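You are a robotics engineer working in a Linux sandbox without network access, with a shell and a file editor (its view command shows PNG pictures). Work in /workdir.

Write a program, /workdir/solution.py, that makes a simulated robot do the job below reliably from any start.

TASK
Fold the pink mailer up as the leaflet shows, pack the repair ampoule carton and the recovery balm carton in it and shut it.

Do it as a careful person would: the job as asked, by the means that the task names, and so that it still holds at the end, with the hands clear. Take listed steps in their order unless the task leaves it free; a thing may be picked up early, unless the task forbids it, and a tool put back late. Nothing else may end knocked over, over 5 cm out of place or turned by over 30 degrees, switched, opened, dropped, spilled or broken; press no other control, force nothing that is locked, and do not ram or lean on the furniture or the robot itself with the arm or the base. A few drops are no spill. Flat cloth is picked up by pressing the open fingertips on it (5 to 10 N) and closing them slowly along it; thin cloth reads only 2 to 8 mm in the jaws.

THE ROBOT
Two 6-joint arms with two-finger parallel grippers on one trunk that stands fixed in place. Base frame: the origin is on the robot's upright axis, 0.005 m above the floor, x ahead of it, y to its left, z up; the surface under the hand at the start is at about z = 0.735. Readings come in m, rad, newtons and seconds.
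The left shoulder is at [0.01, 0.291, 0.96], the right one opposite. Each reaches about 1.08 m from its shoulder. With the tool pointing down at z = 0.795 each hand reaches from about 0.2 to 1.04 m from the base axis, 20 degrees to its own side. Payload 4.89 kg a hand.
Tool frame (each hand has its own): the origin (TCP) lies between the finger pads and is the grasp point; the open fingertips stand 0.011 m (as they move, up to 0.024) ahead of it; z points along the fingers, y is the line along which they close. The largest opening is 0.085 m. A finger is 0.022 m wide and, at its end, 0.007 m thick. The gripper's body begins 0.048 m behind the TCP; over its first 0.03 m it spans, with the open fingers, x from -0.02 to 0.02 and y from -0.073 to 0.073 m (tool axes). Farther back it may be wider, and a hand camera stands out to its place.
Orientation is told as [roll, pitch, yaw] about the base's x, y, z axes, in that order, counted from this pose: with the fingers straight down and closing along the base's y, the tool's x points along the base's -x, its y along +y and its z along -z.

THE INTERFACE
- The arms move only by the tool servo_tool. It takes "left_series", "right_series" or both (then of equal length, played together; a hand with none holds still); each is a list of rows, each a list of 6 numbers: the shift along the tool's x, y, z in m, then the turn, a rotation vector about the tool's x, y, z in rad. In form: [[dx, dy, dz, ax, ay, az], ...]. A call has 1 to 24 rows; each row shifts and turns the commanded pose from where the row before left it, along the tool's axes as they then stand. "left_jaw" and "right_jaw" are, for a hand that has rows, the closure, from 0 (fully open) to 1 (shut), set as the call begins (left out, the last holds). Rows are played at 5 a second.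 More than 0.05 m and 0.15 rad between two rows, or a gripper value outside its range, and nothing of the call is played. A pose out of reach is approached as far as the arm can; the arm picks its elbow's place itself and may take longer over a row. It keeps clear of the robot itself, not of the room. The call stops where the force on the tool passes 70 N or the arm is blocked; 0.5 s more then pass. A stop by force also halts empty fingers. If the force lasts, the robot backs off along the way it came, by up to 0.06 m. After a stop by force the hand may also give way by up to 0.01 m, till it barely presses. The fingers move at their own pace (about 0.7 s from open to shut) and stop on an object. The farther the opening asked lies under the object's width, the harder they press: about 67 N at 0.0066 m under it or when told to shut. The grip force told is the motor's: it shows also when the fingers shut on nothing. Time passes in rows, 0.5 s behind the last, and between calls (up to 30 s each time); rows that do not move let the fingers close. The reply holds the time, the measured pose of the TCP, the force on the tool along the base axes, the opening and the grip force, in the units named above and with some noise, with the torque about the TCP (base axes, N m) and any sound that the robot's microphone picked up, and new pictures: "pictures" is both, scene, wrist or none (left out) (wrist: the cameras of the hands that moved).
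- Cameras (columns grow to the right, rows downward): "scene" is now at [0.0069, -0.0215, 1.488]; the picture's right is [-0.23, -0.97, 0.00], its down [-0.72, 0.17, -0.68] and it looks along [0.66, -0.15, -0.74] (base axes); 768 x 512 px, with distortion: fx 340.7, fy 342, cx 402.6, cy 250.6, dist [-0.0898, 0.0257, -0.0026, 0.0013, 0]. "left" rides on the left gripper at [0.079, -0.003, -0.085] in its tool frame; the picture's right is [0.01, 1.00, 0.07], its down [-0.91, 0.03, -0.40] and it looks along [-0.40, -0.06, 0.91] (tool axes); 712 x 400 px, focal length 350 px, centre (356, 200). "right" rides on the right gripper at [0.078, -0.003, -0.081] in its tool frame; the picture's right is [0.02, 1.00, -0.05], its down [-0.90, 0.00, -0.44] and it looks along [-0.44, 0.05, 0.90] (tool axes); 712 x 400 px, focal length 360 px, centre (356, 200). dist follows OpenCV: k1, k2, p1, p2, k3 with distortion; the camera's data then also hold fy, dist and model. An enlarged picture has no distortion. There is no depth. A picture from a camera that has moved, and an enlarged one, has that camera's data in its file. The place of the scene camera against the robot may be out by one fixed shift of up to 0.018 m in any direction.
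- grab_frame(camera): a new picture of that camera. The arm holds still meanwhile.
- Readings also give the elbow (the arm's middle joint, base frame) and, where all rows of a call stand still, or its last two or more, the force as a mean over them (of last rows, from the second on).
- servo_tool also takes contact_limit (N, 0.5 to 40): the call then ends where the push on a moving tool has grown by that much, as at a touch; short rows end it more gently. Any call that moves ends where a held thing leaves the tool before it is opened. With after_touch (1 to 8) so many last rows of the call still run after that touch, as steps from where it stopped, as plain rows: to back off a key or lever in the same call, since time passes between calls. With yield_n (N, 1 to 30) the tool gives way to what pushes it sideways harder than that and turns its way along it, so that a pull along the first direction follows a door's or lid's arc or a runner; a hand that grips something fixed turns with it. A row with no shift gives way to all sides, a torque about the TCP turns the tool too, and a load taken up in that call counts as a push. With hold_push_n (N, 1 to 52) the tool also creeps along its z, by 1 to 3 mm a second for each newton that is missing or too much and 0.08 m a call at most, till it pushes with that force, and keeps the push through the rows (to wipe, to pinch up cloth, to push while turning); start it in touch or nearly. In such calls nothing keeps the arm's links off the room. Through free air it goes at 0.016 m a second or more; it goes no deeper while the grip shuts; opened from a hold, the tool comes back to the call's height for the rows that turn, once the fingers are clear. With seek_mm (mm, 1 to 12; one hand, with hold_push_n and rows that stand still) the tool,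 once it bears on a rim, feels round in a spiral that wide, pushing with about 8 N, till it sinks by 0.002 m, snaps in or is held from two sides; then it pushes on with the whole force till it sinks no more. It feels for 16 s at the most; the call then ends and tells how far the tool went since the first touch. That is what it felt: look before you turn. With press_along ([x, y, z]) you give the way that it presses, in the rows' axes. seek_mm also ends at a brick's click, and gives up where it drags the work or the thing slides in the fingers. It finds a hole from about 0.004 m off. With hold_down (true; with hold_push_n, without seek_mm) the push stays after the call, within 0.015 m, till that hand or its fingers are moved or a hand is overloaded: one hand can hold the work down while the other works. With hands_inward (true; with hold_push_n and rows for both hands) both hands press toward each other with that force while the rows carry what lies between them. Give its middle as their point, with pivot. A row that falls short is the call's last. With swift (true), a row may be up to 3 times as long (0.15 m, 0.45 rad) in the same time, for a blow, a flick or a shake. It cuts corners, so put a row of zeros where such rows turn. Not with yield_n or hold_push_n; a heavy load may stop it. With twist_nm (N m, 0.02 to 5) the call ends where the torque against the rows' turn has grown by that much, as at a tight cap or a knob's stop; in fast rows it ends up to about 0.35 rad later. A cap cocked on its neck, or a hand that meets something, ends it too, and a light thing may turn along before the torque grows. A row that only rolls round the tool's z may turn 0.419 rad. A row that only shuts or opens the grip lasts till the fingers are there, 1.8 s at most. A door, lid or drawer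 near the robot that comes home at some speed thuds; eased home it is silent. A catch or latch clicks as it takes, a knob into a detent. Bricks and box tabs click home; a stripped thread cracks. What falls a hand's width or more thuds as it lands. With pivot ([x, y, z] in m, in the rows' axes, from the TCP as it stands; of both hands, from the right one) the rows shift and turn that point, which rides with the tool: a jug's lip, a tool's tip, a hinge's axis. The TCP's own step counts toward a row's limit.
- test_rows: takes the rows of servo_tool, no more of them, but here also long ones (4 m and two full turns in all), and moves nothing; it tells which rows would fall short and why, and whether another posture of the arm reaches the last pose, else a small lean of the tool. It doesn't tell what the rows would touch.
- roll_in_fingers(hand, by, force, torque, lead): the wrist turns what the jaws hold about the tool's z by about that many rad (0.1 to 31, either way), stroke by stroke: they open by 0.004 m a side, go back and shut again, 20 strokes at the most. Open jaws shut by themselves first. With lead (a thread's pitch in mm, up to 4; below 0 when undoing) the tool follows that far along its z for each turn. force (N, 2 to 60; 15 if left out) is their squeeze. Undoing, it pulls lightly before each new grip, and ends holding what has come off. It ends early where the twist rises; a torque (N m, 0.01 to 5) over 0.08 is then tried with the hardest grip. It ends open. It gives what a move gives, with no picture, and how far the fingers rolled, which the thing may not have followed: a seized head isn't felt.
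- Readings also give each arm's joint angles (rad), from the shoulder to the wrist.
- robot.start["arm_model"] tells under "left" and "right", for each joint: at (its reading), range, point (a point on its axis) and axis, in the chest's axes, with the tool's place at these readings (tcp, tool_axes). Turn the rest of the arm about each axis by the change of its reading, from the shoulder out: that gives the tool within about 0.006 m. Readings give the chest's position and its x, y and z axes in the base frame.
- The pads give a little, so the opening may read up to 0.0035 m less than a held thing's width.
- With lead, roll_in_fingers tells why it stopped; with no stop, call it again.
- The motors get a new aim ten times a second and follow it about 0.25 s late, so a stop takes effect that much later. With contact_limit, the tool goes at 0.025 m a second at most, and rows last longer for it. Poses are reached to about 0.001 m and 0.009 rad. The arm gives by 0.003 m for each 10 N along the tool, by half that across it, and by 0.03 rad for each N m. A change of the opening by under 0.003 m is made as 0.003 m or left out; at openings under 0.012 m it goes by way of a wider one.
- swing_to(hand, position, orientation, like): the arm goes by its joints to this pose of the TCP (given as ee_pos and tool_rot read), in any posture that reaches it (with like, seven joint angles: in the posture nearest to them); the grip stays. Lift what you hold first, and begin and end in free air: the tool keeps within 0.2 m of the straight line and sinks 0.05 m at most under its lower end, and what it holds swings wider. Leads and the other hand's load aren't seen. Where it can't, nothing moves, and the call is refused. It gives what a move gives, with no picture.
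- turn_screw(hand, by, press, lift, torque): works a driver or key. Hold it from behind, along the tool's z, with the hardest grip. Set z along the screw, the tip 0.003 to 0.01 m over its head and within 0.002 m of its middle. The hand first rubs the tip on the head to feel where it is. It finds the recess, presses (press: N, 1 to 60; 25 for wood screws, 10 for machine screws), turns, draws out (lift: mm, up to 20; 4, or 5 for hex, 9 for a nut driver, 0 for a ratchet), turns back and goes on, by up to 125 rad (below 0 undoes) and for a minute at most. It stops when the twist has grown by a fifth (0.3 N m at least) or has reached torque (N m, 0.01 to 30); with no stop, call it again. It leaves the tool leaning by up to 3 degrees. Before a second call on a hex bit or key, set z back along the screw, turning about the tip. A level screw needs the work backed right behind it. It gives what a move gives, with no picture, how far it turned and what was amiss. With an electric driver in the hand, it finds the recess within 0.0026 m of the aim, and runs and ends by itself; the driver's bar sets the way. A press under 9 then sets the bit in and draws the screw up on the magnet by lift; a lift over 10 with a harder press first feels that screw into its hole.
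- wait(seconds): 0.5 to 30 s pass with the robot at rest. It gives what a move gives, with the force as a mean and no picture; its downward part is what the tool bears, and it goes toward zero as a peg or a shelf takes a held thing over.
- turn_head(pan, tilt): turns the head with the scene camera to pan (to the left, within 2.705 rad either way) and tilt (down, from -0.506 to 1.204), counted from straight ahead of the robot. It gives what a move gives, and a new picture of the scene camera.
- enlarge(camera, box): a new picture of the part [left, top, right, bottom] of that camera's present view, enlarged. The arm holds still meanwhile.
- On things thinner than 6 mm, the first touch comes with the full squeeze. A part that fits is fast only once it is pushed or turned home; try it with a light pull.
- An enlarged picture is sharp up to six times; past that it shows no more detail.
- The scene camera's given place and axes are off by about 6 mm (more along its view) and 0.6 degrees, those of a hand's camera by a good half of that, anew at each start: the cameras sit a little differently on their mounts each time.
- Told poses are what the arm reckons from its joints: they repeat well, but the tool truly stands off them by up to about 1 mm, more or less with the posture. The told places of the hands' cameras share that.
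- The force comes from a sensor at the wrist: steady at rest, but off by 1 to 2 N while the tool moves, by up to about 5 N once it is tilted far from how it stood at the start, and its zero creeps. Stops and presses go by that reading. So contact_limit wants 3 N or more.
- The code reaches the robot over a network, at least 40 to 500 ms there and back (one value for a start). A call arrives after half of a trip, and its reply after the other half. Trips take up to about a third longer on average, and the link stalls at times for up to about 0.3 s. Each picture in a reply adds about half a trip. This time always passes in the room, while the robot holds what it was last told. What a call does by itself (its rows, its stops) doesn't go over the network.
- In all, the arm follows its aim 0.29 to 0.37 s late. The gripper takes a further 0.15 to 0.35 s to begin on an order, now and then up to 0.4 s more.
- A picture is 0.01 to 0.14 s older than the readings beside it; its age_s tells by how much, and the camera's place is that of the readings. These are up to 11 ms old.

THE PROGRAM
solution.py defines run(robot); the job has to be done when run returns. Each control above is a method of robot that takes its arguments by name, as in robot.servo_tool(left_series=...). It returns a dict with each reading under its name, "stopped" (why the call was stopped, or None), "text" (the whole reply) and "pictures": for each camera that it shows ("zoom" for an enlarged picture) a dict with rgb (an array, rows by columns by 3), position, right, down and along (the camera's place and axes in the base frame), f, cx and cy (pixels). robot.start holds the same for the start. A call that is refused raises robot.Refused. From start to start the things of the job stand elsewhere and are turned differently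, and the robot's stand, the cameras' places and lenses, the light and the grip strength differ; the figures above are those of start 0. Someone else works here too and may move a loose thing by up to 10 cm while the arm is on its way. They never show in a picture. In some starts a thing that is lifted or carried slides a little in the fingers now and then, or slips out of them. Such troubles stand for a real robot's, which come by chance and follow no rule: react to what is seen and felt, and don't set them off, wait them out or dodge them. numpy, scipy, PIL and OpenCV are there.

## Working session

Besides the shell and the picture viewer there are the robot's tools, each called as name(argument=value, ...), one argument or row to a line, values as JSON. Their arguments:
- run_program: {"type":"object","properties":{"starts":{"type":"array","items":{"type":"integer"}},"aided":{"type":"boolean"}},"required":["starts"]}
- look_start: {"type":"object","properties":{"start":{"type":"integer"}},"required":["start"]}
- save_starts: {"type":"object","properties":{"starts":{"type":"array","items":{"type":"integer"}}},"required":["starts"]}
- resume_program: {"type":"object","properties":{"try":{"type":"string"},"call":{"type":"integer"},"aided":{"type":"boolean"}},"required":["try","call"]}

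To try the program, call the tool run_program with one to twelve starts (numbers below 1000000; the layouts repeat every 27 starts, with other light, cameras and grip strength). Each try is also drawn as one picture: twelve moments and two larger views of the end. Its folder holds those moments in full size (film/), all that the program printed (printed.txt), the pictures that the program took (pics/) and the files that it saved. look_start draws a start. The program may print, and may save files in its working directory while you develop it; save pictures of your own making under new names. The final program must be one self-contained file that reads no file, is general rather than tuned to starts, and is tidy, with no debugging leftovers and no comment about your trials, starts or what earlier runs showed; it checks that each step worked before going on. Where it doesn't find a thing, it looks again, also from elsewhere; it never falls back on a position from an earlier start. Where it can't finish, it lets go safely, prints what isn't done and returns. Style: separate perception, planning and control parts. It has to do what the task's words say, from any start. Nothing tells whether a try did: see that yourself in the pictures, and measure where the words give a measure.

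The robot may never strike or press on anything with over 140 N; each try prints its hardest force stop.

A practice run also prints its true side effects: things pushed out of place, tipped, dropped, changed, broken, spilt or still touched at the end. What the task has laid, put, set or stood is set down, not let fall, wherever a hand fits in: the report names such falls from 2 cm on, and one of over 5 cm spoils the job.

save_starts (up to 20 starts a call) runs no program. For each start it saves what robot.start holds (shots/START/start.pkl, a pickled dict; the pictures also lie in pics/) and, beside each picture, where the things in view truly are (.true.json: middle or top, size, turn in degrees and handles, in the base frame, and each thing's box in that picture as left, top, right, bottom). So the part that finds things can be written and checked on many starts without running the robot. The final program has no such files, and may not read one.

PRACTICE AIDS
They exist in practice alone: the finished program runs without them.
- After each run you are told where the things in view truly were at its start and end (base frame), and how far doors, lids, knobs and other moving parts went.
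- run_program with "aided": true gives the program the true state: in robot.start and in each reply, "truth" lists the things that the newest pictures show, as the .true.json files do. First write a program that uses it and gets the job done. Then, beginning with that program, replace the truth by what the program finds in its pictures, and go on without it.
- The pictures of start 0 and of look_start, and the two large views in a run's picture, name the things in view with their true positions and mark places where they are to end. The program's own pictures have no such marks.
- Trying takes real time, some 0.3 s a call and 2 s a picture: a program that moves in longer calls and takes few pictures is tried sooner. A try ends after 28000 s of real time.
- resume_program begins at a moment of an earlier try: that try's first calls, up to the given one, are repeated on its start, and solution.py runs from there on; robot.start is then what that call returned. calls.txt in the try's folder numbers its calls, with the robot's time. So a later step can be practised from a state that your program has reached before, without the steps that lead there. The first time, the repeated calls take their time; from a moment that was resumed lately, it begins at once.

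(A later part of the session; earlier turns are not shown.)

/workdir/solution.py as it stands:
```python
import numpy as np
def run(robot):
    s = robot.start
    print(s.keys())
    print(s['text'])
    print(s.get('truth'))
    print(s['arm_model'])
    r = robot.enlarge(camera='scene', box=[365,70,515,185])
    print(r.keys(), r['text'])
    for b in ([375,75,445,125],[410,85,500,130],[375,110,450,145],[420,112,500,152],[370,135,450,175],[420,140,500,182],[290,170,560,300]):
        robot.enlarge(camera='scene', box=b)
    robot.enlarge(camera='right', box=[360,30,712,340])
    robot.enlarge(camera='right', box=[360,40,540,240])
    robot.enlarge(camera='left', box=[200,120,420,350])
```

View /workdir/pics/leaf.png

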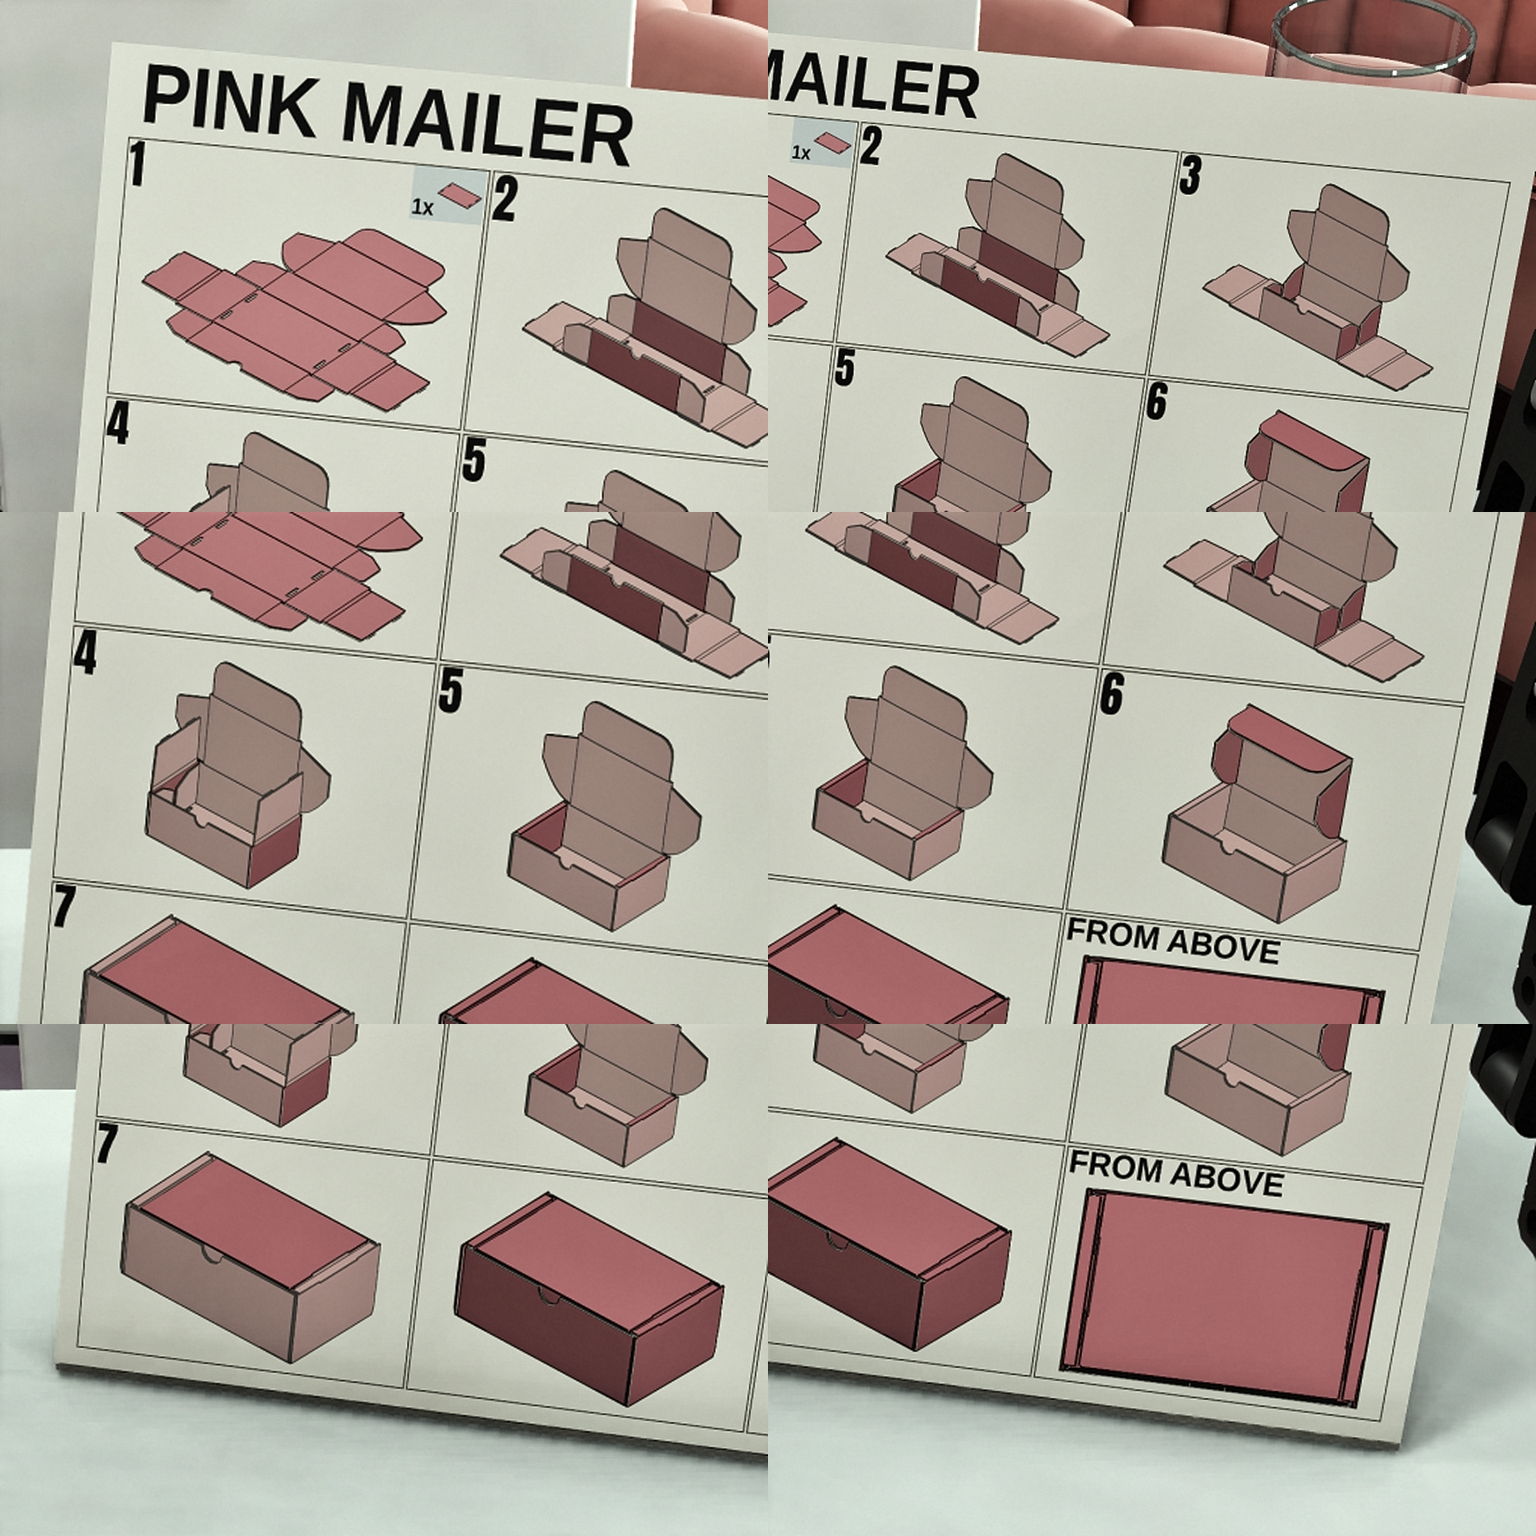

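View /workdir/pics/starts.png

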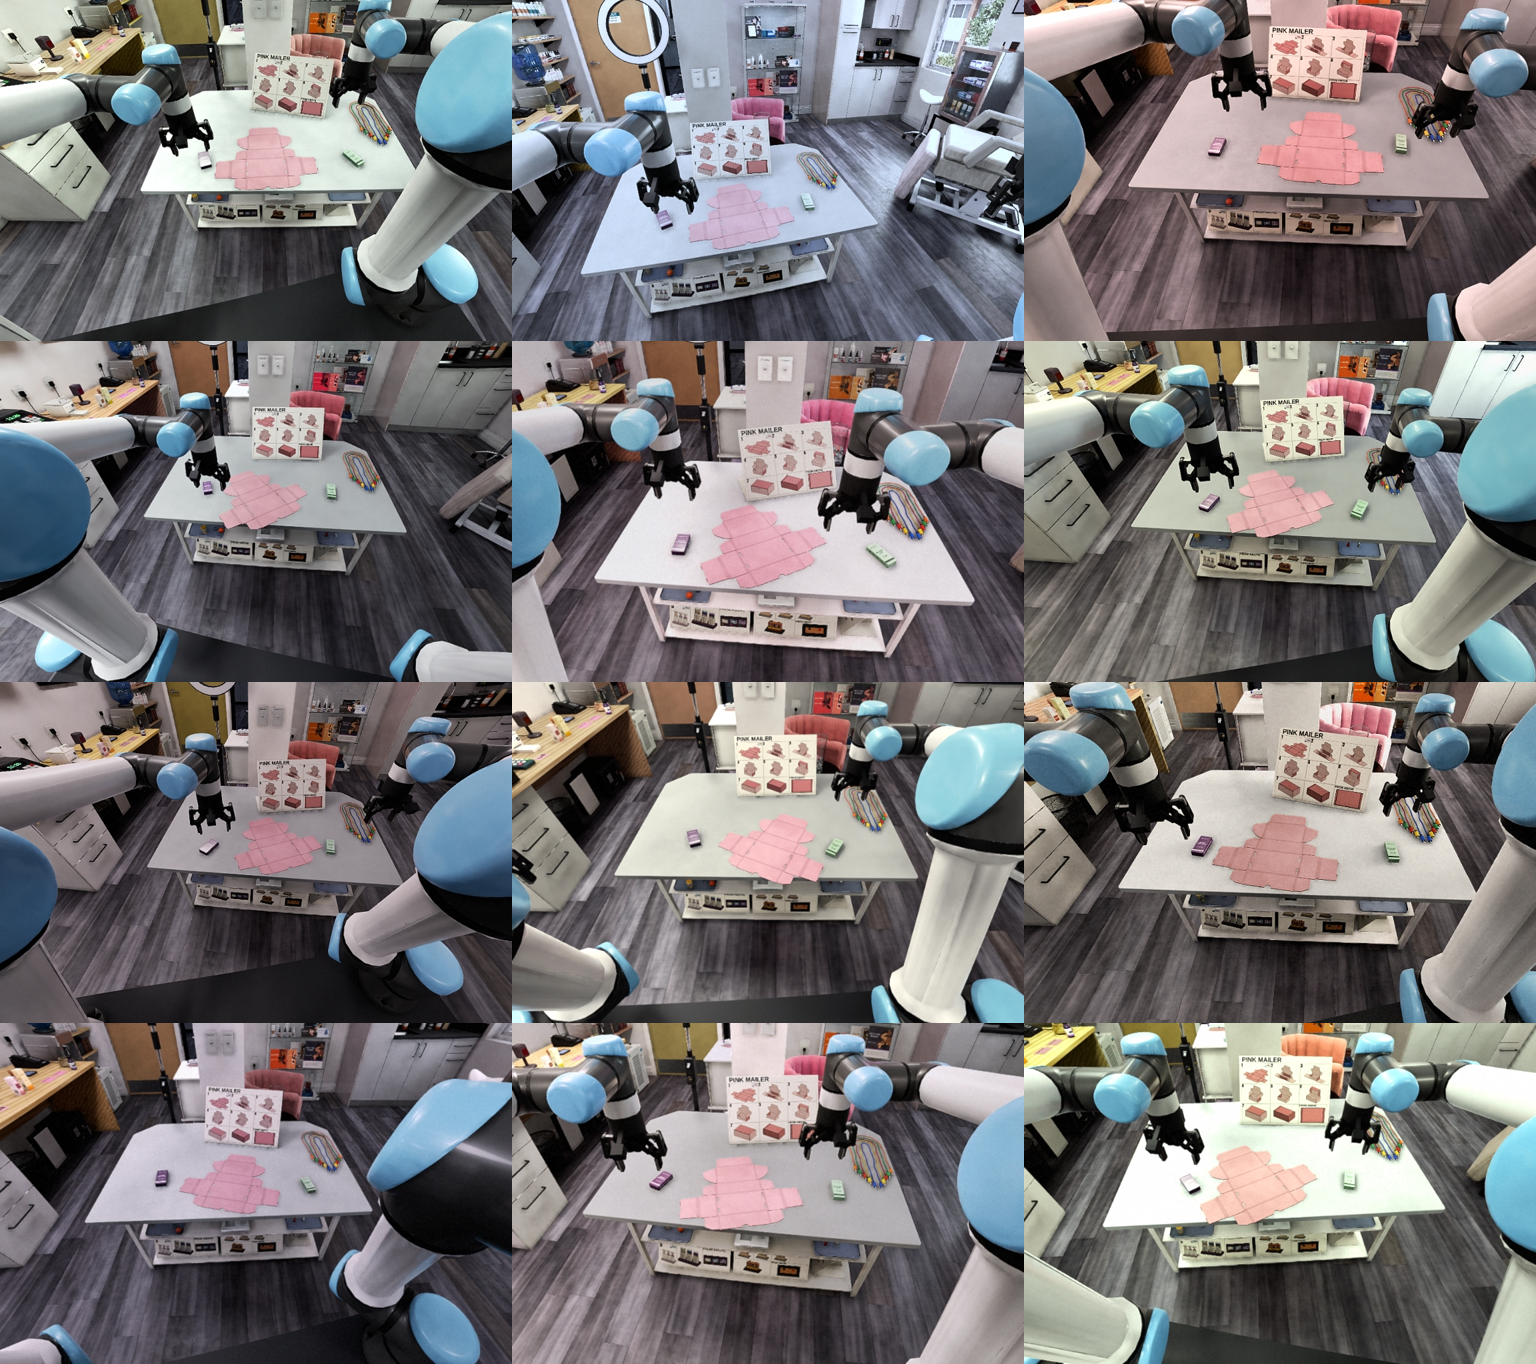

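```bash
cd /workdir; python3 -c "
import json,pickle,numpy as np
for i in range(12):
    d={}
    for c in ('scene','left','right'):
        j=json.load(open(f'shots/{i}/pics/000_{c}.true.json'))
        if isinstance(j,dict): j=j.get('things',j)
        for t in j: d[t['name']]=t
    s=pickle.load(open(f'shots/{i}/start.pkl','rb'))
    print(i,[(n[:8],d[n]['centre'],d[n]['size'],d[n]['yaw']) for n in ('pink mailer','repair ampoule carton','recovery balm carton') if n in d], s['left_ee_pos'],s['right_ee_pos'])
    if i==7:
        for n in d: print('   ',d[n])
"; python3 -c "import mujoco; print(mujoco.__version__)"; python3 -m pip list 2>/dev/null; python3 -c "
import pkgutil; print([m.name for m in pkgutil.iter_modules() if 'site-packages' in str(m.module_finder)])"
```

```text
0 [('pink mai', [0.665, -0.172, 0.736], [0.181, 0.108, 0.003], -99.0), ('repair a', [0.768, 0.091, 0.744], [0.048, 0.093, 0.018], -83.0), ('recovery', [0.621, -0.568, 0.744], [0.041, 0.097, 0.019], -71.0)] [0.5539, 0.0867, 1.0045] [0.5953, -0.4417, 1.0648]
1 [('pink mai', [0.778, 0.111, 0.744], [0.181, 0.108, 0.003], -73.0), ('repair a', [0.782, 0.454, 0.752], [0.049, 0.096, 0.019], -56.0), ('recovery', [0.91, -0.185, 0.752], [0.042, 0.101, 0.019], -84.0)] [0.4998, 0.2538, 1.0762] [0.4201, -0.5623, 1.1383]
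2 [('pink mai', [0.715, -0.109, 0.75], [0.181, 0.108, 0.003], -99.0), ('repair a', [0.79, 0.272, 0.758], [0.043, 0.084, 0.018], -100.0), ('recovery', [0.767, -0.42, 0.758], [0.038, 0.09, 0.019], -106.0)] [0.6217, 0.1133, 1.0527] [0.5452, -0.3865, 0.9987]
3 [('pink mai', [0.779, 0.139, 0.746], [0.181, 0.108, 0.003], -48.0), ('repair a', [0.829, 0.451, 0.754], [0.043, 0.084, 0.02], -64.0), ('recovery', [0.928, -0.174, 0.754], [0.042, 0.099, 0.019], -89.0)] [0.5638, 0.2985, 1.0104] [0.4329, -0.5528, 1.1223]
4 [('pink mai', [0.746, 0.05, 0.739], [0.181, 0.108, 0.003], -59.0), ('repair a', [0.75, 0.353, 0.747], [0.045, 0.089, 0.019], -88.0), ('recovery', [0.768, -0.346, 0.747], [0.042, 0.099, 0.018], -55.0)] [0.658, 0.2975, 1.0291] [0.5415, -0.1454, 1.054]
5 [('pink mai', [0.737, -0.131, 0.745], [0.181, 0.108, 0.003], -77.0), ('repair a', [0.821, 0.168, 0.753], [0.046, 0.089, 0.018], -122.0), ('recovery', [0.684, -0.45, 0.753], [0.042, 0.1, 0.019], -130.0)] [0.5541, 0.083, 1.0513] [0.5571, -0.4382, 0.9806]
6 [('pink mai', [0.687, -0.269, 0.733], [0.181, 0.108, 0.003], -80.0), ('repair a', [0.77, 0.078, 0.742], [0.049, 0.095, 0.02], -132.0), ('recovery', [0.671, -0.535, 0.74], [0.04, 0.094, 0.018], -112.0)] [0.5599, 0.0262, 1.0244] [0.4743, -0.5315, 1.0667]
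7 [('pink mai', [0.713, -0.043, 0.735], [0.181, 0.108, 0.003], -119.0), ('repair a', [0.824, 0.283, 0.743], [0.047, 0.092, 0.019], -72.0), ('recovery', [0.73, -0.323, 0.743], [0.041, 0.096, 0.02], -127.0)] [0.3976, 0.5999, 1.0237] [0.7266, -0.3317, 0.9981]
    {'name': 'pink mailer', 'centre': [0.713, -0.043, 0.735], 'size': [0.181, 0.108, 0.003], 'yaw': -119.0, 'tilt': 0, 'foot_top_z': [0.733, 0.736], 'box': [499, 34, 687, 205]}
    {'name': 'repair ampoule carton', 'centre': [0.824, 0.283, 0.743], 'size': [0.047, 0.092, 0.019], 'yaw': -72.0, 'tilt': 0, 'foot_top_z': [0.733, 0.752]}
    {'name': 'pink mailer inside', 'top': [0.716, -0.045, 0.736], 'size': [0.137, 0.081], 'yaw': -119.0}
    {'name': 'recovery balm carton', 'centre': [0.73, -0.323, 0.743], 'size': [0.041, 0.096, 0.02], 'yaw': -127.0, 'tilt': 0, 'foot_top_z': [0.733, 0.753], 'box': [295, 100, 383, 199]}
    {'name': 'pink mailer right lid wing', 'centre': [0.811, -0.216, 0.735], 'handles': [[0.809, -0.241, 0.735]], 'moves': 'turns', 'axis': [-0.87, 0.49, 0.0], 'pivot': [0.82, -0.194, 0.735], 'now': 0.0, 'shut_open': [90.0, 0.0], 'box': [397, 184, 472, 253]}
    {'name': 'pink mailer right back ear', 'centre': [0.732, -0.181, 0.735], 'handles': [[0.719, -0.195, 0.735]], 'moves': 'turns', 'axis': [-0.87, 0.49, 0.0], 'pivot': [0.745, -0.162, 0.735], 'now': 0.0, 'shut_open': [90.0, 0.0], 'box': [440, 116, 500, 182]}
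    {'name': 'pink mailer right inner wall', 'centre': [0.619, -0.21, 0.735], 'handles': [[0.608, -0.231, 0.735]], 'moves': 'turns', 'axis': [-0.87, 0.49, 0.0], 'pivot': [0.634, -0.183, 0.735], 'now': 0.0, 'shut_open': [90.0, 0.0], 'box': [399, 0, 509, 98]}
    {'name': 'pink mailer right wall top', 'centre': [0.636, -0.181, 0.735], 'moves': 'turns', 'axis': [-0.87, 0.49, 0.0], 'pivot': [0.638, -0.177, 0.735], 'now': 0.0, 'shut_open': [90.0, 0.0], 'box': [449, 0, 517, 101]}
    {'name': 'pink mailer right outer wall', 'centre': [0.653, -0.15, 0.735], 'moves': 'turns', 'axis': [-0.87, 0.49, 0.0], 'pivot': [0.668, -0.122, 0.735], 'now': -0.0, 'shut_open': [90.0, 0.0], 'box': [451, 0, 568, 133]}
    {'name': 'blue plug', 'centre': [0.844, -0.557, 0.739], 'size': [0.012, 0.012, 0.043], 'yaw': 80.0, 'tilt': 90, 'foot_top_z': [0.733, 0.745], 'box': [126, 236, 142, 270]}
    {'name': 'yellow plug', 'centre': [0.872, -0.517, 0.739], 'size': [0.012, 0.012, 0.043], 'yaw': 81.0, 'tilt': 90, 'foot_top_z': [0.733, 0.745], 'box': [168, 256, 183, 288]}
    {'name': 'red plug', 'centre': [0.899, -0.503, 0.739], 'size': [0.012, 0.012, 0.043], 'yaw': -82.0, 'tilt': 90, 'foot_top_z': [0.733, 0.745], 'box': [186, 274, 199, 305]}
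    {'name': 'pink mailer lid', 'centre': [0.86, -0.126, 0.735], 'moves': 'turns', 'axis': [-0.49, -0.87, 0.0], 'pivot': [0.815, -0.1, 0.735], 'now': -0.0, 'shut_open': [90.0, 0.0], 'box': [422, 186, 573, 303]}
    {'name': 'green plug', 'centre': [0.925, -0.489, 0.739], 'size': [0.012, 0.012, 0.043], 'yaw': -90.0, 'tilt': 90, 'foot_top_z': [0.733, 0.745], 'box': [202, 292, 214, 321]}
    {'name': 'pink mailer back wall', 'centre': [0.787, -0.085, 0.735], 'moves': 'turns', 'axis': [-0.49, -0.87, 0.0], 'pivot': [0.76, -0.069, 0.735], 'now': -0.0, 'shut_open': [90.0, 0.0], 'box': [467, 134, 614, 245]}
8 [('pink mai', [0.702, -0.077, 0.74], [0.181, 0.108, 0.003], -111.0), ('repair a', [0.835, 0.184, 0.748], [0.046, 0.09, 0.02], -113.0), ('recovery', [0.66, -0.506, 0.748], [0.039, 0.092, 0.018], -105.0)] [0.5296, 0.1829, 1.0634] [0.6009, -0.4476, 0.9886]
9 [('pink mai', [0.78, -0.109, 0.746], [0.181, 0.108, 0.003], -114.0), ('repair a', [0.922, 0.193, 0.755], [0.049, 0.096, 0.02], -93.0), ('recovery', [0.737, -0.469, 0.755], [0.038, 0.09, 0.02], -88.0)] [0.4206, 0.5617, 1.1014] [0.3599, -0.6618, 0.9842]
10 [('pink mai', [0.757, -0.015, 0.736], [0.181, 0.108, 0.003], -84.0), ('repair a', [0.885, 0.3, 0.745], [0.046, 0.09, 0.02], -120.0), ('recovery', [0.8, -0.387, 0.744], [0.041, 0.096, 0.018], -98.0)] [0.58, 0.2331, 1.0533] [0.6315, -0.2422, 1.0349]
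11 [('pink mai', [0.668, 0.162, 0.75], [0.181, 0.108, 0.003], -51.0), ('repair a', [0.653, 0.434, 0.758], [0.044, 0.087, 0.019], -43.0), ('recovery', [0.777, -0.161, 0.758], [0.038, 0.091, 0.018], -92.0)] [0.5125, 0.3464, 1.0125] [0.6595, -0.1066, 0.9921]
3.10.0
['OpenGL', 'PIL', 'absl', 'etils', 'fsspec', 'glfw', 'importlib_resources', 'mujoco', 'numpy', 'scipy', 'typing_extensions', 'zipp']
```

```bash
cd /workdir; head -c 400 shots/0/pics/000_scene.true.json; echo; python3 -c "
import json,pickle,numpy as np,collections
np.set_printoptions(suppress=True,linewidth=200)
acc=collections.defaultdict(list)
other=collections.defaultdict(list)
for i in range(12):
    d={}
    for c in ('scene','left','right'):
        j=json.load(open(f'shots/{i}/pics/000_{c}.true.json'))['things']
        for t in j: d[t['name']]=t
    m=d['pink mailer']; c=np.array(m['centre'])
    a=np.array(d['pink mailer right inner wall']['centre'])-(np.array(d['pink mailer left inner wall']['centre']) if 'pink mailer left inner wall' in d else c)
    a[2]=0
    u=a/np.linalg.norm(a); v=np.cross([0,0,1],u)
    R=np.array([u,v,[0,0,1]])
    for n,t in d.items():
        if 'pivot' in t:
            acc[n].append(np.r_[R@(t['centre']-c),R@(t['pivot']-c),R@(t['handles'][0]-c) if 'handles' in t else np.zeros(3)])
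        elif 'mailer' not in n: other[n].append((i,np.round(R@(t.get('centre',t.get('top'))-c),3),t.get('size')))
for n in sorted(acc): print(n.ljust(32),len(acc[n]),np.round(np.mean(acc[n],0)*1000,1), np.round(np.std(acc[n],0).max()*1000,1))
for n in other: print(n,len(other[n]),other[n][0])
"
```

```text
{"time_s": 0.0, "things": [{"name": "pink mailer", "centre": [0.665, -0.172, 0.736], "size": [0.181, 0.108, 0.003], "yaw": -99.0, "tilt": 0, "foot_top_z": [0.735, 0.738], "box": [369, 237, 433, 267]}, {"name": "repair ampoule carton", "centre": [0.768, 0.091, 0.744], "size": [0.048, 0.093, 0.018], "yaw": -83.0, "tilt": 0, "foot_top_z": [0.735, 0.753], "box": [297, 227, 318, 255]}, {"name": "pink mTraceback (most recent call last):
  File "<string>", line 12, in <module>
    a=np.array(d['pink mailer right inner wall']['centre'])-(np.array(d['pink mailer left inner wall']['centre']) if 'pink mailer left inner wall' in d else c)
               ~^^^^^^^^^^^^^^^^^^^^^^^^^^^^^^^^
KeyError: 'pink mailer right inner wall'
```

```bash
cd /workdir; python3 -c "
import json,pickle,numpy as np,collections
np.set_printoptions(suppress=True,linewidth=200)
acc=collections.defaultdict(list)
other=collections.defaultdict(list)
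for i in range(12):
    d={}
    for c in ('scene','left','right'):
        j=json.load(open(f'shots/{i}/pics/000_{c}.true.json'))['things']
        for t in j: d[t['name']]=t
    m=d['pink mailer']; c=np.array(m['centre'])
    g=lambda n: np.array(d[n]['centre']) if n in d else c
    a=g('pink mailer right inner wall')-g('pink mailer left inner wall')
    if np.linalg.norm(a)<.1: continue
    a[2]=0
    u=a/np.linalg.norm(a); v=np.cross([0,0,1],u)
    R=np.array([u,v,[0,0,1]])
    for n,t in d.items():
        if 'pivot' in t:
            acc[n].append(np.r_[R@(t['centre']-c),R@(t['pivot']-c),R@(t['handles'][0]-c) if 'handles' in t else np.zeros(3)])
        elif 'mailer' not in n: other[n].append((i,np.round(R@(t.get('centre',t.get('top'))-c),3),t.get('size')))
for n in sorted(acc): print(n.ljust(32),len(acc[n]),np.round(np.mean(acc[n],0)*1000,1), np.round(np.std(acc[n],0).max()*1000,1))
for n in other: print(n,len(other[n]),other[n][0])
"
```

```text
pink mailer back wall            5 [ 0.2 85.5  0.  -0.2 54.   0.   0.   0.   0. ] 0.5
pink mailer front wall           9 [  0.2 -85.1   0.    0.5 -53.8   0.    0.    0.    0. ] 0.6
pink mailer left back ear        7 [-111.2   84.3    0.   -87.4   86.4    0.  -129.1   80.1    0. ] 0.5
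pink mailer left front ear       10 [-111.   -84.     0.   -87.1  -86.     0.  -129.2  -80.1    0. ] 0.5
pink mailer left inner wall      9 [-191.3    0.1    0.  -160.7    0.1    0.  -214.9    0.1    0. ] 0.5
pink mailer left lid wing        4 [-102.5  169.7    0.   -79.2  167.8    0.  -125.5  180.     0. ] 0.8
pink mailer left outer wall      9 [-122.3   -0.     0.   -90.7    0.2    0.     0.     0.     0. ] 0.4
pink mailer left wall top        9 [-157.3    0.1    0.  -153.6    0.3    0.     0.     0.     0. ] 0.5
pink mailer lid                  3 [  0.1 169.6   0.    0.1 117.1   0.    0.    0.    0. ] 0.5
pink mailer right back ear       5 [111.2  84.4   0.   87.8  86.2   0.  129.4  80.2   0. ] 0.4
pink mailer right front ear      7 [111.6 -84.    0.   87.5 -86.1   0.  129.5 -80.1   0. ] 0.4
pink mailer right inner wall     8 [191.5   0.2   0.  160.8  -0.    0.  215.    0.1   0. ] 0.5
pink mailer right lid wing       2 [102.6 170.2   0.   79.3 167.8   0.  125.8 180.5   0. ] 0.5
pink mailer right outer wall     9 [122.6   0.    0.   90.9   0.1   0.    0.    0.    0. ] 0.4
pink mailer right wall top       9 [157.6   0.1   0.  153.8   0.3   0.    0.    0.    0. ] 0.4
repair ampoule carton 11 (0, array([-0.276,  0.058,  0.008]), [0.048, 0.093, 0.018])
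recovery balm carton 11 (0, array([0.398, 0.022, 0.008]), [0.041, 0.097, 0.019])
blue plug 5 (2, array([0.428, 0.15 , 0.006]), [0.014, 0.014, 0.048])
yellow plug 3 (5, array([ 0.505, -0.043,  0.005]), [0.012, 0.012, 0.043])
red plug 2 (7, array([0.31 , 0.388, 0.004]), [0.012, 0.012, 0.043])
green plug 2 (7, array([0.285, 0.404, 0.004]), [0.012, 0.012, 0.043])
orange plug 1 (8, array([0.463, 0.307, 0.005]), [0.014, 0.014, 0.048])
```

```bash
mkdir -p /workdir/dev; cd /workdir/dev; cat > lib.py <<'EOF'
import numpy as np, json, pickle
from scipy.spatial.transform import Rotation as Rot
np.set_printoptions(suppress=True, linewidth=200, precision=1)
R0 = np.diag([-1., 1., -1.])
def unit(v):
    v = np.asarray(v, float); return v/np.linalg.norm(v)
def pose(R, p):
    T = np.eye(4); T[:3,:3] = R; T[:3,3] = p; return T
def rot(ax, deg):
    return Rot.from_rotvec(unit(ax)*np.radians(deg)).as_matrix()
def ori(z, x):
    z = unit(z); x = np.asarray(x, float); x = unit(x - z*(x@z)); return np.column_stack([x, np.cross(z, x), z])
U, V, Z = np.eye(3)
sind = lambda a: np.sin(np.radians(a))
cosd = lambda a: np.cos(np.radians(a))
SHORT = lambda n: ''.join(w[0] for w in n.split()[2:]).upper() if n.split()[-1] != 'wing' else n.split()[2][0].upper()+'Wing'
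class Dev:
    def __init__(s, robot, M=None):
        s.r = robot; s.last = robot.start; s.truth = {}
        s.cmd = {h: s.meas(h) for h in ('left', 'right')}
        s.note(robot.start); s.M = M; s.n = 0
    def note(s, r):
        s.seen = {t['name']: t for t in r.get('truth') or []}
        s.truth.update(s.seen)
    def meas(s, h):
        return pose(Rot.from_euler('xyz', s.last[h+'_tool_rot']).as_matrix()@R0, s.last[h+'_ee_pos'])
    def frame(s):
        d = s.truth; c = np.array(d['pink mailer']['centre'])
        g = lambda n: np.array(d[n]['centre']) if n in d else c
        a = g('pink mailer right inner wall')-g('pink mailer left inner wall'); a[2] = 0
        u = unit(a); c[2] = d['pink mailer']['foot_top_z'][0]
        s.M = pose(np.column_stack([u, np.cross(Z, u), Z]), c)
    def P(s, p, R, tip=(0, 0, 24)):
        return s.M@pose(R, (np.array(p, float)-R@np.array(tip, float))/1000)
    def where(s, h, tip=(0, 0, 24), cmd=False):
        T = np.linalg.inv(s.M)@(s.cmd[h] if cmd else s.meas(h)); return T[:3,3]*1000+T[:3,:3]@np.array(tip, float)
    def R(s, h):
        return s.M[:3,:3].T@s.cmd[h][:3,:3]
    def force(s, h):
        return s.M[:3,:3].T@np.array(s.last[h+'_force'])
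    def go(s, left=None, right=None, step=45, turn=0.14, jaw={}, hold=0, **kw):
        paths = {h: ([p] if isinstance(p, np.ndarray) else list(p)) for h, p in (('left', left), ('right', right)) if p is not None}
        n = max(len(p) for p in paths.values())
        seq = {h: [s.cmd[h]] for h in paths}
        for i in range(n):
            k = 1; D = {}
            for h, p in paths.items():
                A = seq[h][-1]; B = p[min(i, len(p)-1)]
                w = Rot.from_matrix(A[:3,:3].T@B[:3,:3]).as_rotvec(); d = B[:3,3]-A[:3,3]
                k = max(k, int(np.ceil(max(np.linalg.norm(d)*1000/step, np.linalg.norm(w)/turn)-1e-6))); D[h] = A, d, w
            for h, (A, d, w) in D.items():
                seq[h] += [pose(A[:3,:3]@Rot.from_rotvec(w*j/k).as_matrix(), A[:3,3]+d*j/k) for j in range(1, k+1)]
        for h in seq: seq[h] += [seq[h][-1]]*hold
        N = len(next(iter(seq.values())))-1
        for a in range(0, N, 24):
            b = min(N, a+24); args = dict(kw)
            if b < N: args.pop('pictures', None)
            for h in seq:
                rows = []
                for i in range(a, b):
                    D = np.linalg.inv(seq[h][i])@seq[h][i+1]
                    rows.append([float(x) for x in np.r_[D[:3,3], Rot.from_matrix(D[:3,:3]).as_rotvec()].round(7)])
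                args[h+'_series'] = rows
                if h in jaw: args[h+'_jaw'] = jaw[h]
            s.last = r = s.r.servo_tool(**args); s.note(r); s.n += 1
            for k in r:
                if 'sound' in k or 'heard' in k: print('   SOUND', k, r[k])
            for h in seq: s.cmd[h] = s.meas(h) if r['stopped'] or 'hold_push_n' in kw else seq[h][b]
            if r['stopped']:
                print('   stopped:', r['stopped'][:150]); break
        return r
    def jaw(s, **j):
        return s.go(**{h: s.cmd[h] for h in j}, jaw=j)
    def rel(s, h, d):
        T = s.cmd[h].copy(); T[:3,3] += s.M[:3,:3]@np.array(d, float)/1000; return T
    def angles(s):
        o = ' '.join(f"{SHORT(n)}={t['now']:.0f}" for n, t in sorted(s.seen.items()) if 'now' in t and 'mailer' in n and abs(t['now']) > .5)
        if 'pink mailer' in s.seen:
            t = s.seen['pink mailer']; o += f" @{(np.linalg.inv(s.M)@np.r_[t['centre'],1])[:3]*1000} {t['yaw']} {t['tilt']}"
        return o
    def show(s, tag, hands=('left', 'right')):
        print(f'{s.n} {tag}:', *[f'{h[0]} {s.where(h)} F{s.force(h)}' for h in hands], s.angles())
    def project(s, pic, p):
        q = (s.M@np.r_[np.array(p)/1000, 1])[:3]-pic['position']
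        x, y = q@pic['right']/(q@pic['along']), q@pic['down']/(q@pic['along'])
        return pic['cx']+pic['f']*x, pic['cy']+pic['f']*y
    def snap(s, tag='', half=80, at=(0, 40, 30)):
        if not hasattr(s, 'scene'):
            s.scene = s.r.start['pictures'].get('scene')
            if s.scene is None: s.scene = s.r.grab_frame(camera='scene')['pictures']['scene']; s.n += 1
        x, y = s.project(s.scene, at)
        r = s.r.enlarge(camera='scene', box=[int(x-half), int(y-half*2/3), int(x+half), int(y+half*2/3)]); s.n += 1
        s.note(r); print(f'{s.n} snap {tag}:', s.angles()); return r
    def cam(s, h, tag=''):
        r = s.r.grab_frame(camera=h); s.n += 1; s.note(r); print(f'{s.n} cam {h} {tag}:', s.angles()); return r['pictures'][h]
EOF
cat > mk.sh <<'EOF'
#!/bin/bash
cd /workdir/dev; cat lib.py "$@" > ../solution.py; python3 -m py_compile ../solution.py
EOF
chmod +x mk.sh
cat > e1.py <<'EOF'
def run(robot):
    d = Dev(robot); d.frame(); print(d.M.tolist())
    # camera straight down over several spots
    Rc = ori(rot(U,-25)@-Z, -V)
    for p in ((0,60,330),(130,0,170),(60,180,170)):
        r=d.go(right=d.P(p,Rc,tip=(78,-3,-81)), left=d.P((-300,-50,200),ori(-Z,-V)), pictures='wrist' if p[0]==999 else 'none')
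        d.show('look'); d.cam('right')
    print(r['text'])
    d.go(right=d.P((200,0,200),ori(-Z,-V)),jaw={'right':1})
    # look at left gripper with the right camera
    d.go(left=d.P((-130,0,150),ori(-Z,-U)), right=d.P((200,0,250),ori(rot(V,-65)@-Z*[-1,1,1],U),tip=(78,-3,-81)),jaw={'left':1,'right':0})
    d.show('x'); d.cam('right')
    d.go(left=d.P((-130,0,150),ori(-Z,-V)))
    d.cam('right')
    d.go(right=d.P((250,0,200),ori(-Z,-V)),jaw={'right':1})
    d.go(right=d.P((270,0,15),ori(-Z,-V)))
    r=d.go(right=d.P((270,0,-5),ori(-Z,-V)),step=1,contact_limit=4); d.show('table'); print(r['text'])
    d.go(right=d.cmd['right'],hold=2); d.show('still')
    d.go(right=d.rel('right',(0,0,1)),hold=2); d.show('+1')
    d.go(right=d.rel('right',(0,0,1)),hold=2); d.show('+1')
    d.go(right=d.rel('right',(0,0,10)),hold=2); d.show('+10'); print(d.where('right',cmd=True))
    d.go(right=d.P((120,0,15),ori(-Z,-V)))
    r=d.go(right=d.P((120,0,-5),ori(-Z,-V)),step=1,contact_limit=4); d.show('card')
    d.go(right=d.cmd['right'],hold=2); d.show('still')
    d.go(right=d.rel('right',(0,0,30)),hold=2); d.show('+30'); print(d.where('right',cmd=True))
EOF
./mk.sh e1.py
```

```text
(no output)
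```

run_program(
  starts=[0],
  aided=true,
)

```text
start 0: the program ran to its end; ended at 41 s after 22 calls; force stops 0; side effects: none; picture: runs/003_start0/film.png
truly, at the start (base frame, m): pink mailer middle [0.665, -0.172, 0.736], turned -99.0 degrees; repair ampoule carton middle [0.768, 0.091, 0.744], turned -83.0 degrees; pink mailer inside top [0.669, -0.173, 0.738], turned -99.0 degrees; recovery balm carton middle [0.621, -0.568, 0.744], turned -71.0 degrees; pink mailer left front ear middle [0.601, -0.049, 0.736], turned to -0.0 degrees (shut 90.0, open 0.0); pink mailer left inner wall middle [0.697, 0.017, 0.736], turned to 0.0 degrees (shut 90.0, open 0.0); pink mailer left wall top middle [0.691, -0.017, 0.736], turned to 0.0 degrees (shut 90.0, open 0.0); pink mailer left outer wall middle [0.685, -0.051, 0.736], turned to -0.0 degrees (shut 90.0, open 0.0); pink mailer right inner wall middle [0.634, -0.361, 0.736], turned to 0.0 degrees (shut 90.0, open 0.0); pink mailer right wall top middle [0.639, -0.328, 0.736], turned to 0.0 degrees (shut 90.0, open 0.0); pink mailer front wall middle [0.581, -0.158, 0.736], turned to 0.0 degrees (shut 90.0, open 0.0); pink mailer right outer wall middle [0.645, -0.293, 0.736], turned to -0.0 degrees (shut 90.0, open 0.0); pink mailer right front ear middle [0.564, -0.268, 0.736], turned to -0.0 degrees (shut 90.0, open 0.0); pink mailer left back ear middle [0.767, -0.076, 0.736], turned to 0.0 degrees (shut 90.0, open 0.0); pink mailer right back ear middle [0.73, -0.296, 0.736], turned to 0.0 degrees (shut 90.0, open 0.0); pink mailer right lid wing middle [0.816, -0.301, 0.736], turned to 0.0 degrees (shut 90.0, open 0.0)
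truly, at the end (base frame, m): pink mailer middle [0.665, -0.172, 0.736], turned -99.0 degrees; repair ampoule carton middle [0.768, 0.091, 0.744], turned -83.0 degrees; pink mailer inside top [0.669, -0.173, 0.738], turned -99.0 degrees; recovery balm carton middle [0.621, -0.568, 0.744], turned -71.0 degrees; pink mailer right outer wall middle [0.645, -0.293, 0.736], turned to -0.0 degrees (shut 90.0, open 0.0); pink mailer right wall top middle [0.639, -0.328, 0.736], turned to 0.0 degrees (shut 90.0, open 0.0); pink mailer right inner wall middle [0.634, -0.361, 0.736], turned to -0.0 degrees (shut 90.0, open 0.0); pink mailer right back ear middle [0.73, -0.296, 0.736], turned to 0.0 degrees (shut 90.0, open 0.0); pink mailer right front ear middle [0.564, -0.268, 0.736], turned to -0.0 degrees (shut 90.0, open 0.0); pink mailer front wall middle [0.581, -0.158, 0.736], turned to -0.0 degrees (shut 90.0, open 0.0); pink mailer back wall middle [0.75, -0.186, 0.736], turned to -0.0 degrees (shut 90.0, open 0.0); pink mailer left outer wall middle [0.685, -0.051, 0.736], turned to -0.0 degrees (shut 90.0, open 0.0); pink mailer left wall top middle [0.691, -0.017, 0.736], turned to -0.0 degrees (shut 90.0, open 0.0); pink mailer right lid wing middle [0.816, -0.301, 0.736], turned to 0.0 degrees (shut 90.0, open 0.0); pink mailer left inner wall middle [0.697, 0.017, 0.736], turned to -0.0 degrees (shut 90.0, open 0.0); pink mailer left front ear middle [0.601, -0.049, 0.736], turned to 0.0 degrees (shut 90.0, open 0.0)
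truly, parts that move: pink mailer left front ear turns from 90 (shut) to 0 (open) degrees: -0 at the start, -0 to -0 on the way, 0 at the end; pink mailer left inner wall turns from 90 (shut) to 0 (open) degrees: 0 at the start, 0 to 0 on the way, -0 at the end; pink mailer left wall top turns from 90 (shut) to 0 (open) degrees: 0 at the start, 0 to 0 on the way, -0 at the end; pink mailer left outer wall turns from 90 (shut) to 0 (open) degrees: -0 at the start, -0 to -0 on the way, -0 at the end; pink mailer right inner wall turns from 90 (shut) to 0 (open) degrees: 0 at the start, 0 to 0 on the way, -0 at the end; pink mailer right wall top turns from 90 (shut) to 0 (open) degrees: 0 at the start, 0 to 0 on the way, 0 at the end; pink mailer front wall turns from 90 (shut) to 0 (open) degrees: 0 at the start, 0 to 0 on the way, -0 at the end; pink mailer right outer wall turns from 90 (shut) to 0 (open) degrees: -0 at the start, -0 to -0 on the way, -0 at the end
 0.0001], [0.0, 1.0, -0.0001], [-0.0001, 0.0001, 1.0]]
head pan, tilt: [-0.227, 0.829]
8 x: l [-130.2   -0.2  149.5] F[-0.2  0.3  0.5] r [ 74.  -11.5 275.5] F[-1.   0.1 -0.1]  @[-0.  0.  1.] -99.0 0
9 cam right :  @[-0.  0.  1.] -99.0 0
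11 cam right :  @[-0.  0.  1.] -99.0 0
   stopped: stopped in row 17 (right hand): the force on the tool changed by as much as was asked; the commanded pose now lies on the row's line, as far along as 
14 table: l [-130.3   -0.1  149.5] F[ 0.5  0.1 -0.1] r [272.9  -8.1  -1.3] F[0.2 0.1 0.5]  @[-0.  0.  1.] -99.0 0
time_s: 27.9
left_ee_pos: [0.6864, -0.0435, 0.9085]
left_tool_rot: [0.002, 0.002, -0.164]
left_force: [0.0, -0.5, -0.1]
left_moment: [0.05, 0.0, 0.0]
left_width: 0.0
left_grasp_force: 53.3
left_joint angles: [0.464, 0.763, 0.0, 1.108, 1.871, 1.573, 0.3]
left_elbow: [0.3201, 0.2818, 1.2671]
right_ee_pos: [0.6121, -0.4399, 0.7577]
right_tool_rot: [0.002, -0.002, -0.166]
right_force: [0.1, -0.2, 0.5]
right_moment: [0.02, 0.01, 0.02]
right_width: 0.0
right_grasp_force: 54.0
right_joint angles: [-0.281, 0.536, 0.0, 2.014, 2.553, 1.569, -0.115]
right_elbow: [0.2708, -0.474, 1.3251]
right joints allow a turn about the tool's z of: [3.142, -2.793]
chest position: [-0.0, -0.0, 0.96]
chest axes: [[1.0, 0.0, 0.0], [0.0, 1.0, 0.0], [0.0, 0.0, 1.0]]
head pan, tilt: [-0.227, 0.829]
stopped in row 17 (right hand): the force on the tool changed by as much as was asked; the commanded pose now lies on the row's line, as far along as the tool got
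15 still: l [-130.3   -0.1  149.5] F[ 0.1  0.  -0.1] r [272.9  -8.1  -1.3] F[0.1 0.1 0.3]  @[-0.  0.  1.] -99.0 0
16 +1: l [-130.3   -0.1  149.5] F[ 0.2 -0.2  0. ] r [273.   -8.1  -0.1] F[0.1 0.4 0.2]  @[-0.  0.  1.] -99.0 0
17 +1: l [-130.3   -0.2  149.5] F[ 0.2 -0.2  0. ] r [272.7  -7.8   1.1] F[ 0.5  0.3 -0.1]  @[-0.  0.  1.] -99.0 0
18 +10: l [-130.3   -0.1  149.5] F[ 0.1 -0.2 -0.1] r [273.   -8.   11.1] F[ 0.4 -0.2 -0.2]  @[-0.  0.  1.] -99.0 0
[272.9  -8.1  10.7]
   stopped: stopped in row 16 (right hand): the force on the tool changed by as much as was asked; the commanded pose now lies on the row's line, as far along as 
20 card: l [-130.3   -0.1  149.6] F[ 0.1 -0.2  0.2] r [119.8   0.    1.9] F[-0.5  0.1  0.6]  @[-0.  0.  1.] -99.0 0
21 still: l [-130.3   -0.1  149.6] F[ 0.4 -0.3  0.3] r [119.8   0.    1.9] F[-0.1 -0.1  0.1]  @[-0.  0.  1.] -99.0 0
22 +30: l [-130.4   -0.1  149.6] F[ 0.  -0.2  0.2] r [119.7  -0.2  31.6] F[ 0.  -0.1 -0.4]  @[-0.  0.  1.] -99.0 0
[119.8   0.   31.9]
```

```bash
cd /workdir; head -c 2500 runs/003_start0/printed.txt | grep -v '^left_\|^right_'; ls runs/003_start0/pics; cat > dev/mont.py <<'EOF'
import sys,glob
from PIL import Image, ImageDraw
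# mont.py cols scale files...
cols=int(sys.argv[1]); sc=float(sys.argv[2]); fs=sys.argv[3:]
if not fs:
    run=sorted(glob.glob('/workdir/runs/*'))[-1]
    fs=[f for f in sorted(glob.glob(run+'/pics/*.png')) if '/000_' not in f]
ims=[Image.open(f) for f in fs]
w=int(max(i.size[0] for i in ims)*sc); h=int(max(i.size[1] for i in ims)*sc)
W=Image.new('RGB',(w*cols,h*((len(ims)+cols-1)//cols)))
for k,i in enumerate(ims):
    j=i.convert('RGB').resize((int(i.size[0]*sc),int(i.size[1]*sc)),Image.LANCZOS); D=ImageDraw.Draw(j); D.rectangle([0,0,70,12],fill='black'); D.text((2,0),fs[k].split('/')[-1][:-4],fill='yellow')
    W.paste(j,((k%cols)*w,(k//cols)*h))
W.save('/workdir/pics/m.png'); print(W.size)
EOF
python3 dev/mont.py 2 1
```

```text
[[-0.16439898730535715, 0.9863939238321437, 0.0, 0.665], [-0.9863939238321437, -0.16439898730535715, 0.0, -0.172], [0.0, 0.0, 1.0, 0.735], [0.0, 0.0, 0.0, 1.0]]
1 look: l [-300.   -50.2  199.8] F[0.1 0.1 0.2] r [ -2.2  87.2 202.8] F[ 0.4 -0.6 -1.5]  @[-0.  0.  1.] -99.0 0
2 cam right :  @[-0.  0.  1.] -99.0 0
3 look: l [-300.2  -50.2  199.7] F[-0.1  0.1  0.2] r [126.8  26.9  42.5] F[ 0.  -0.1 -1.2]  @[-0.  0.  1.] -99.0 0
4 cam right :  @[-0.  0.  1.] -99.0 0
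5 look: l [-300.2  -50.2  199.8] F[ 0.2 -0.1  0.1] r [ 59.3 198.8  42.3] F[ 0.1 -0.2 -1.3]  @[-0.  0.  1.] -99.0 0
6 cam right :  @[-0.  0.  1.] -99.0 0
time_s: 8.2
right hand out of reach, approached as far as the arm can: row 5 (row 5: joint 3 at its end (1 is at the shoulder); short by 0.009 m and 0.0 rad)
left joints allow a turn about the tool's z of: [3.142, -2.967]
right joints allow a turn about the tool's z of: [2.793, -3.142]
chest position: [-0.0001, 0.0001, 0.96]
chest axes: [[1.0, 0.0, 0.0001], [0.0, 1.0, -0.0001], [-0.0001, 0.0001, 1.0]]
head pan, tilt: [-0.227, 0.829]
8 x: l [-130.2   -0.2  149.5] F[-0.2  0.3  0.5] r [ 74.  -11.5 275.5] F[-1.   0.1 -0.1]  @[-0.  0.  1.] -99.0 0
9 cam right :  @[-0.  0.  1.] -99.0 0
11 cam right :  @[-0.  0.  1.] -99.0 0
   stopped: stopped in row 17 (right hand): the force on the tool changed by as much as was asked; the commanded pose now lies on the row's line, as far along as 
14 table: l [-130.3   -0.1  149.5] F[ 0.5  0.1 -0.1] r [272.9  -8.1  -1.3] F[0.2 0.1 0.5]  @[-0.  0.  1.] -99.0 0
time_s: 27.9
000_left.json
000_left.png
000_right.json
000_right.png
000_scene.json
000_scene.png
002_right.json
002_right.png
005_right.json
005_right.png
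007_right.json
007_right.png
011_right.json
011_right.png
013_right.json
013_right.png
(1424, 1200)
```

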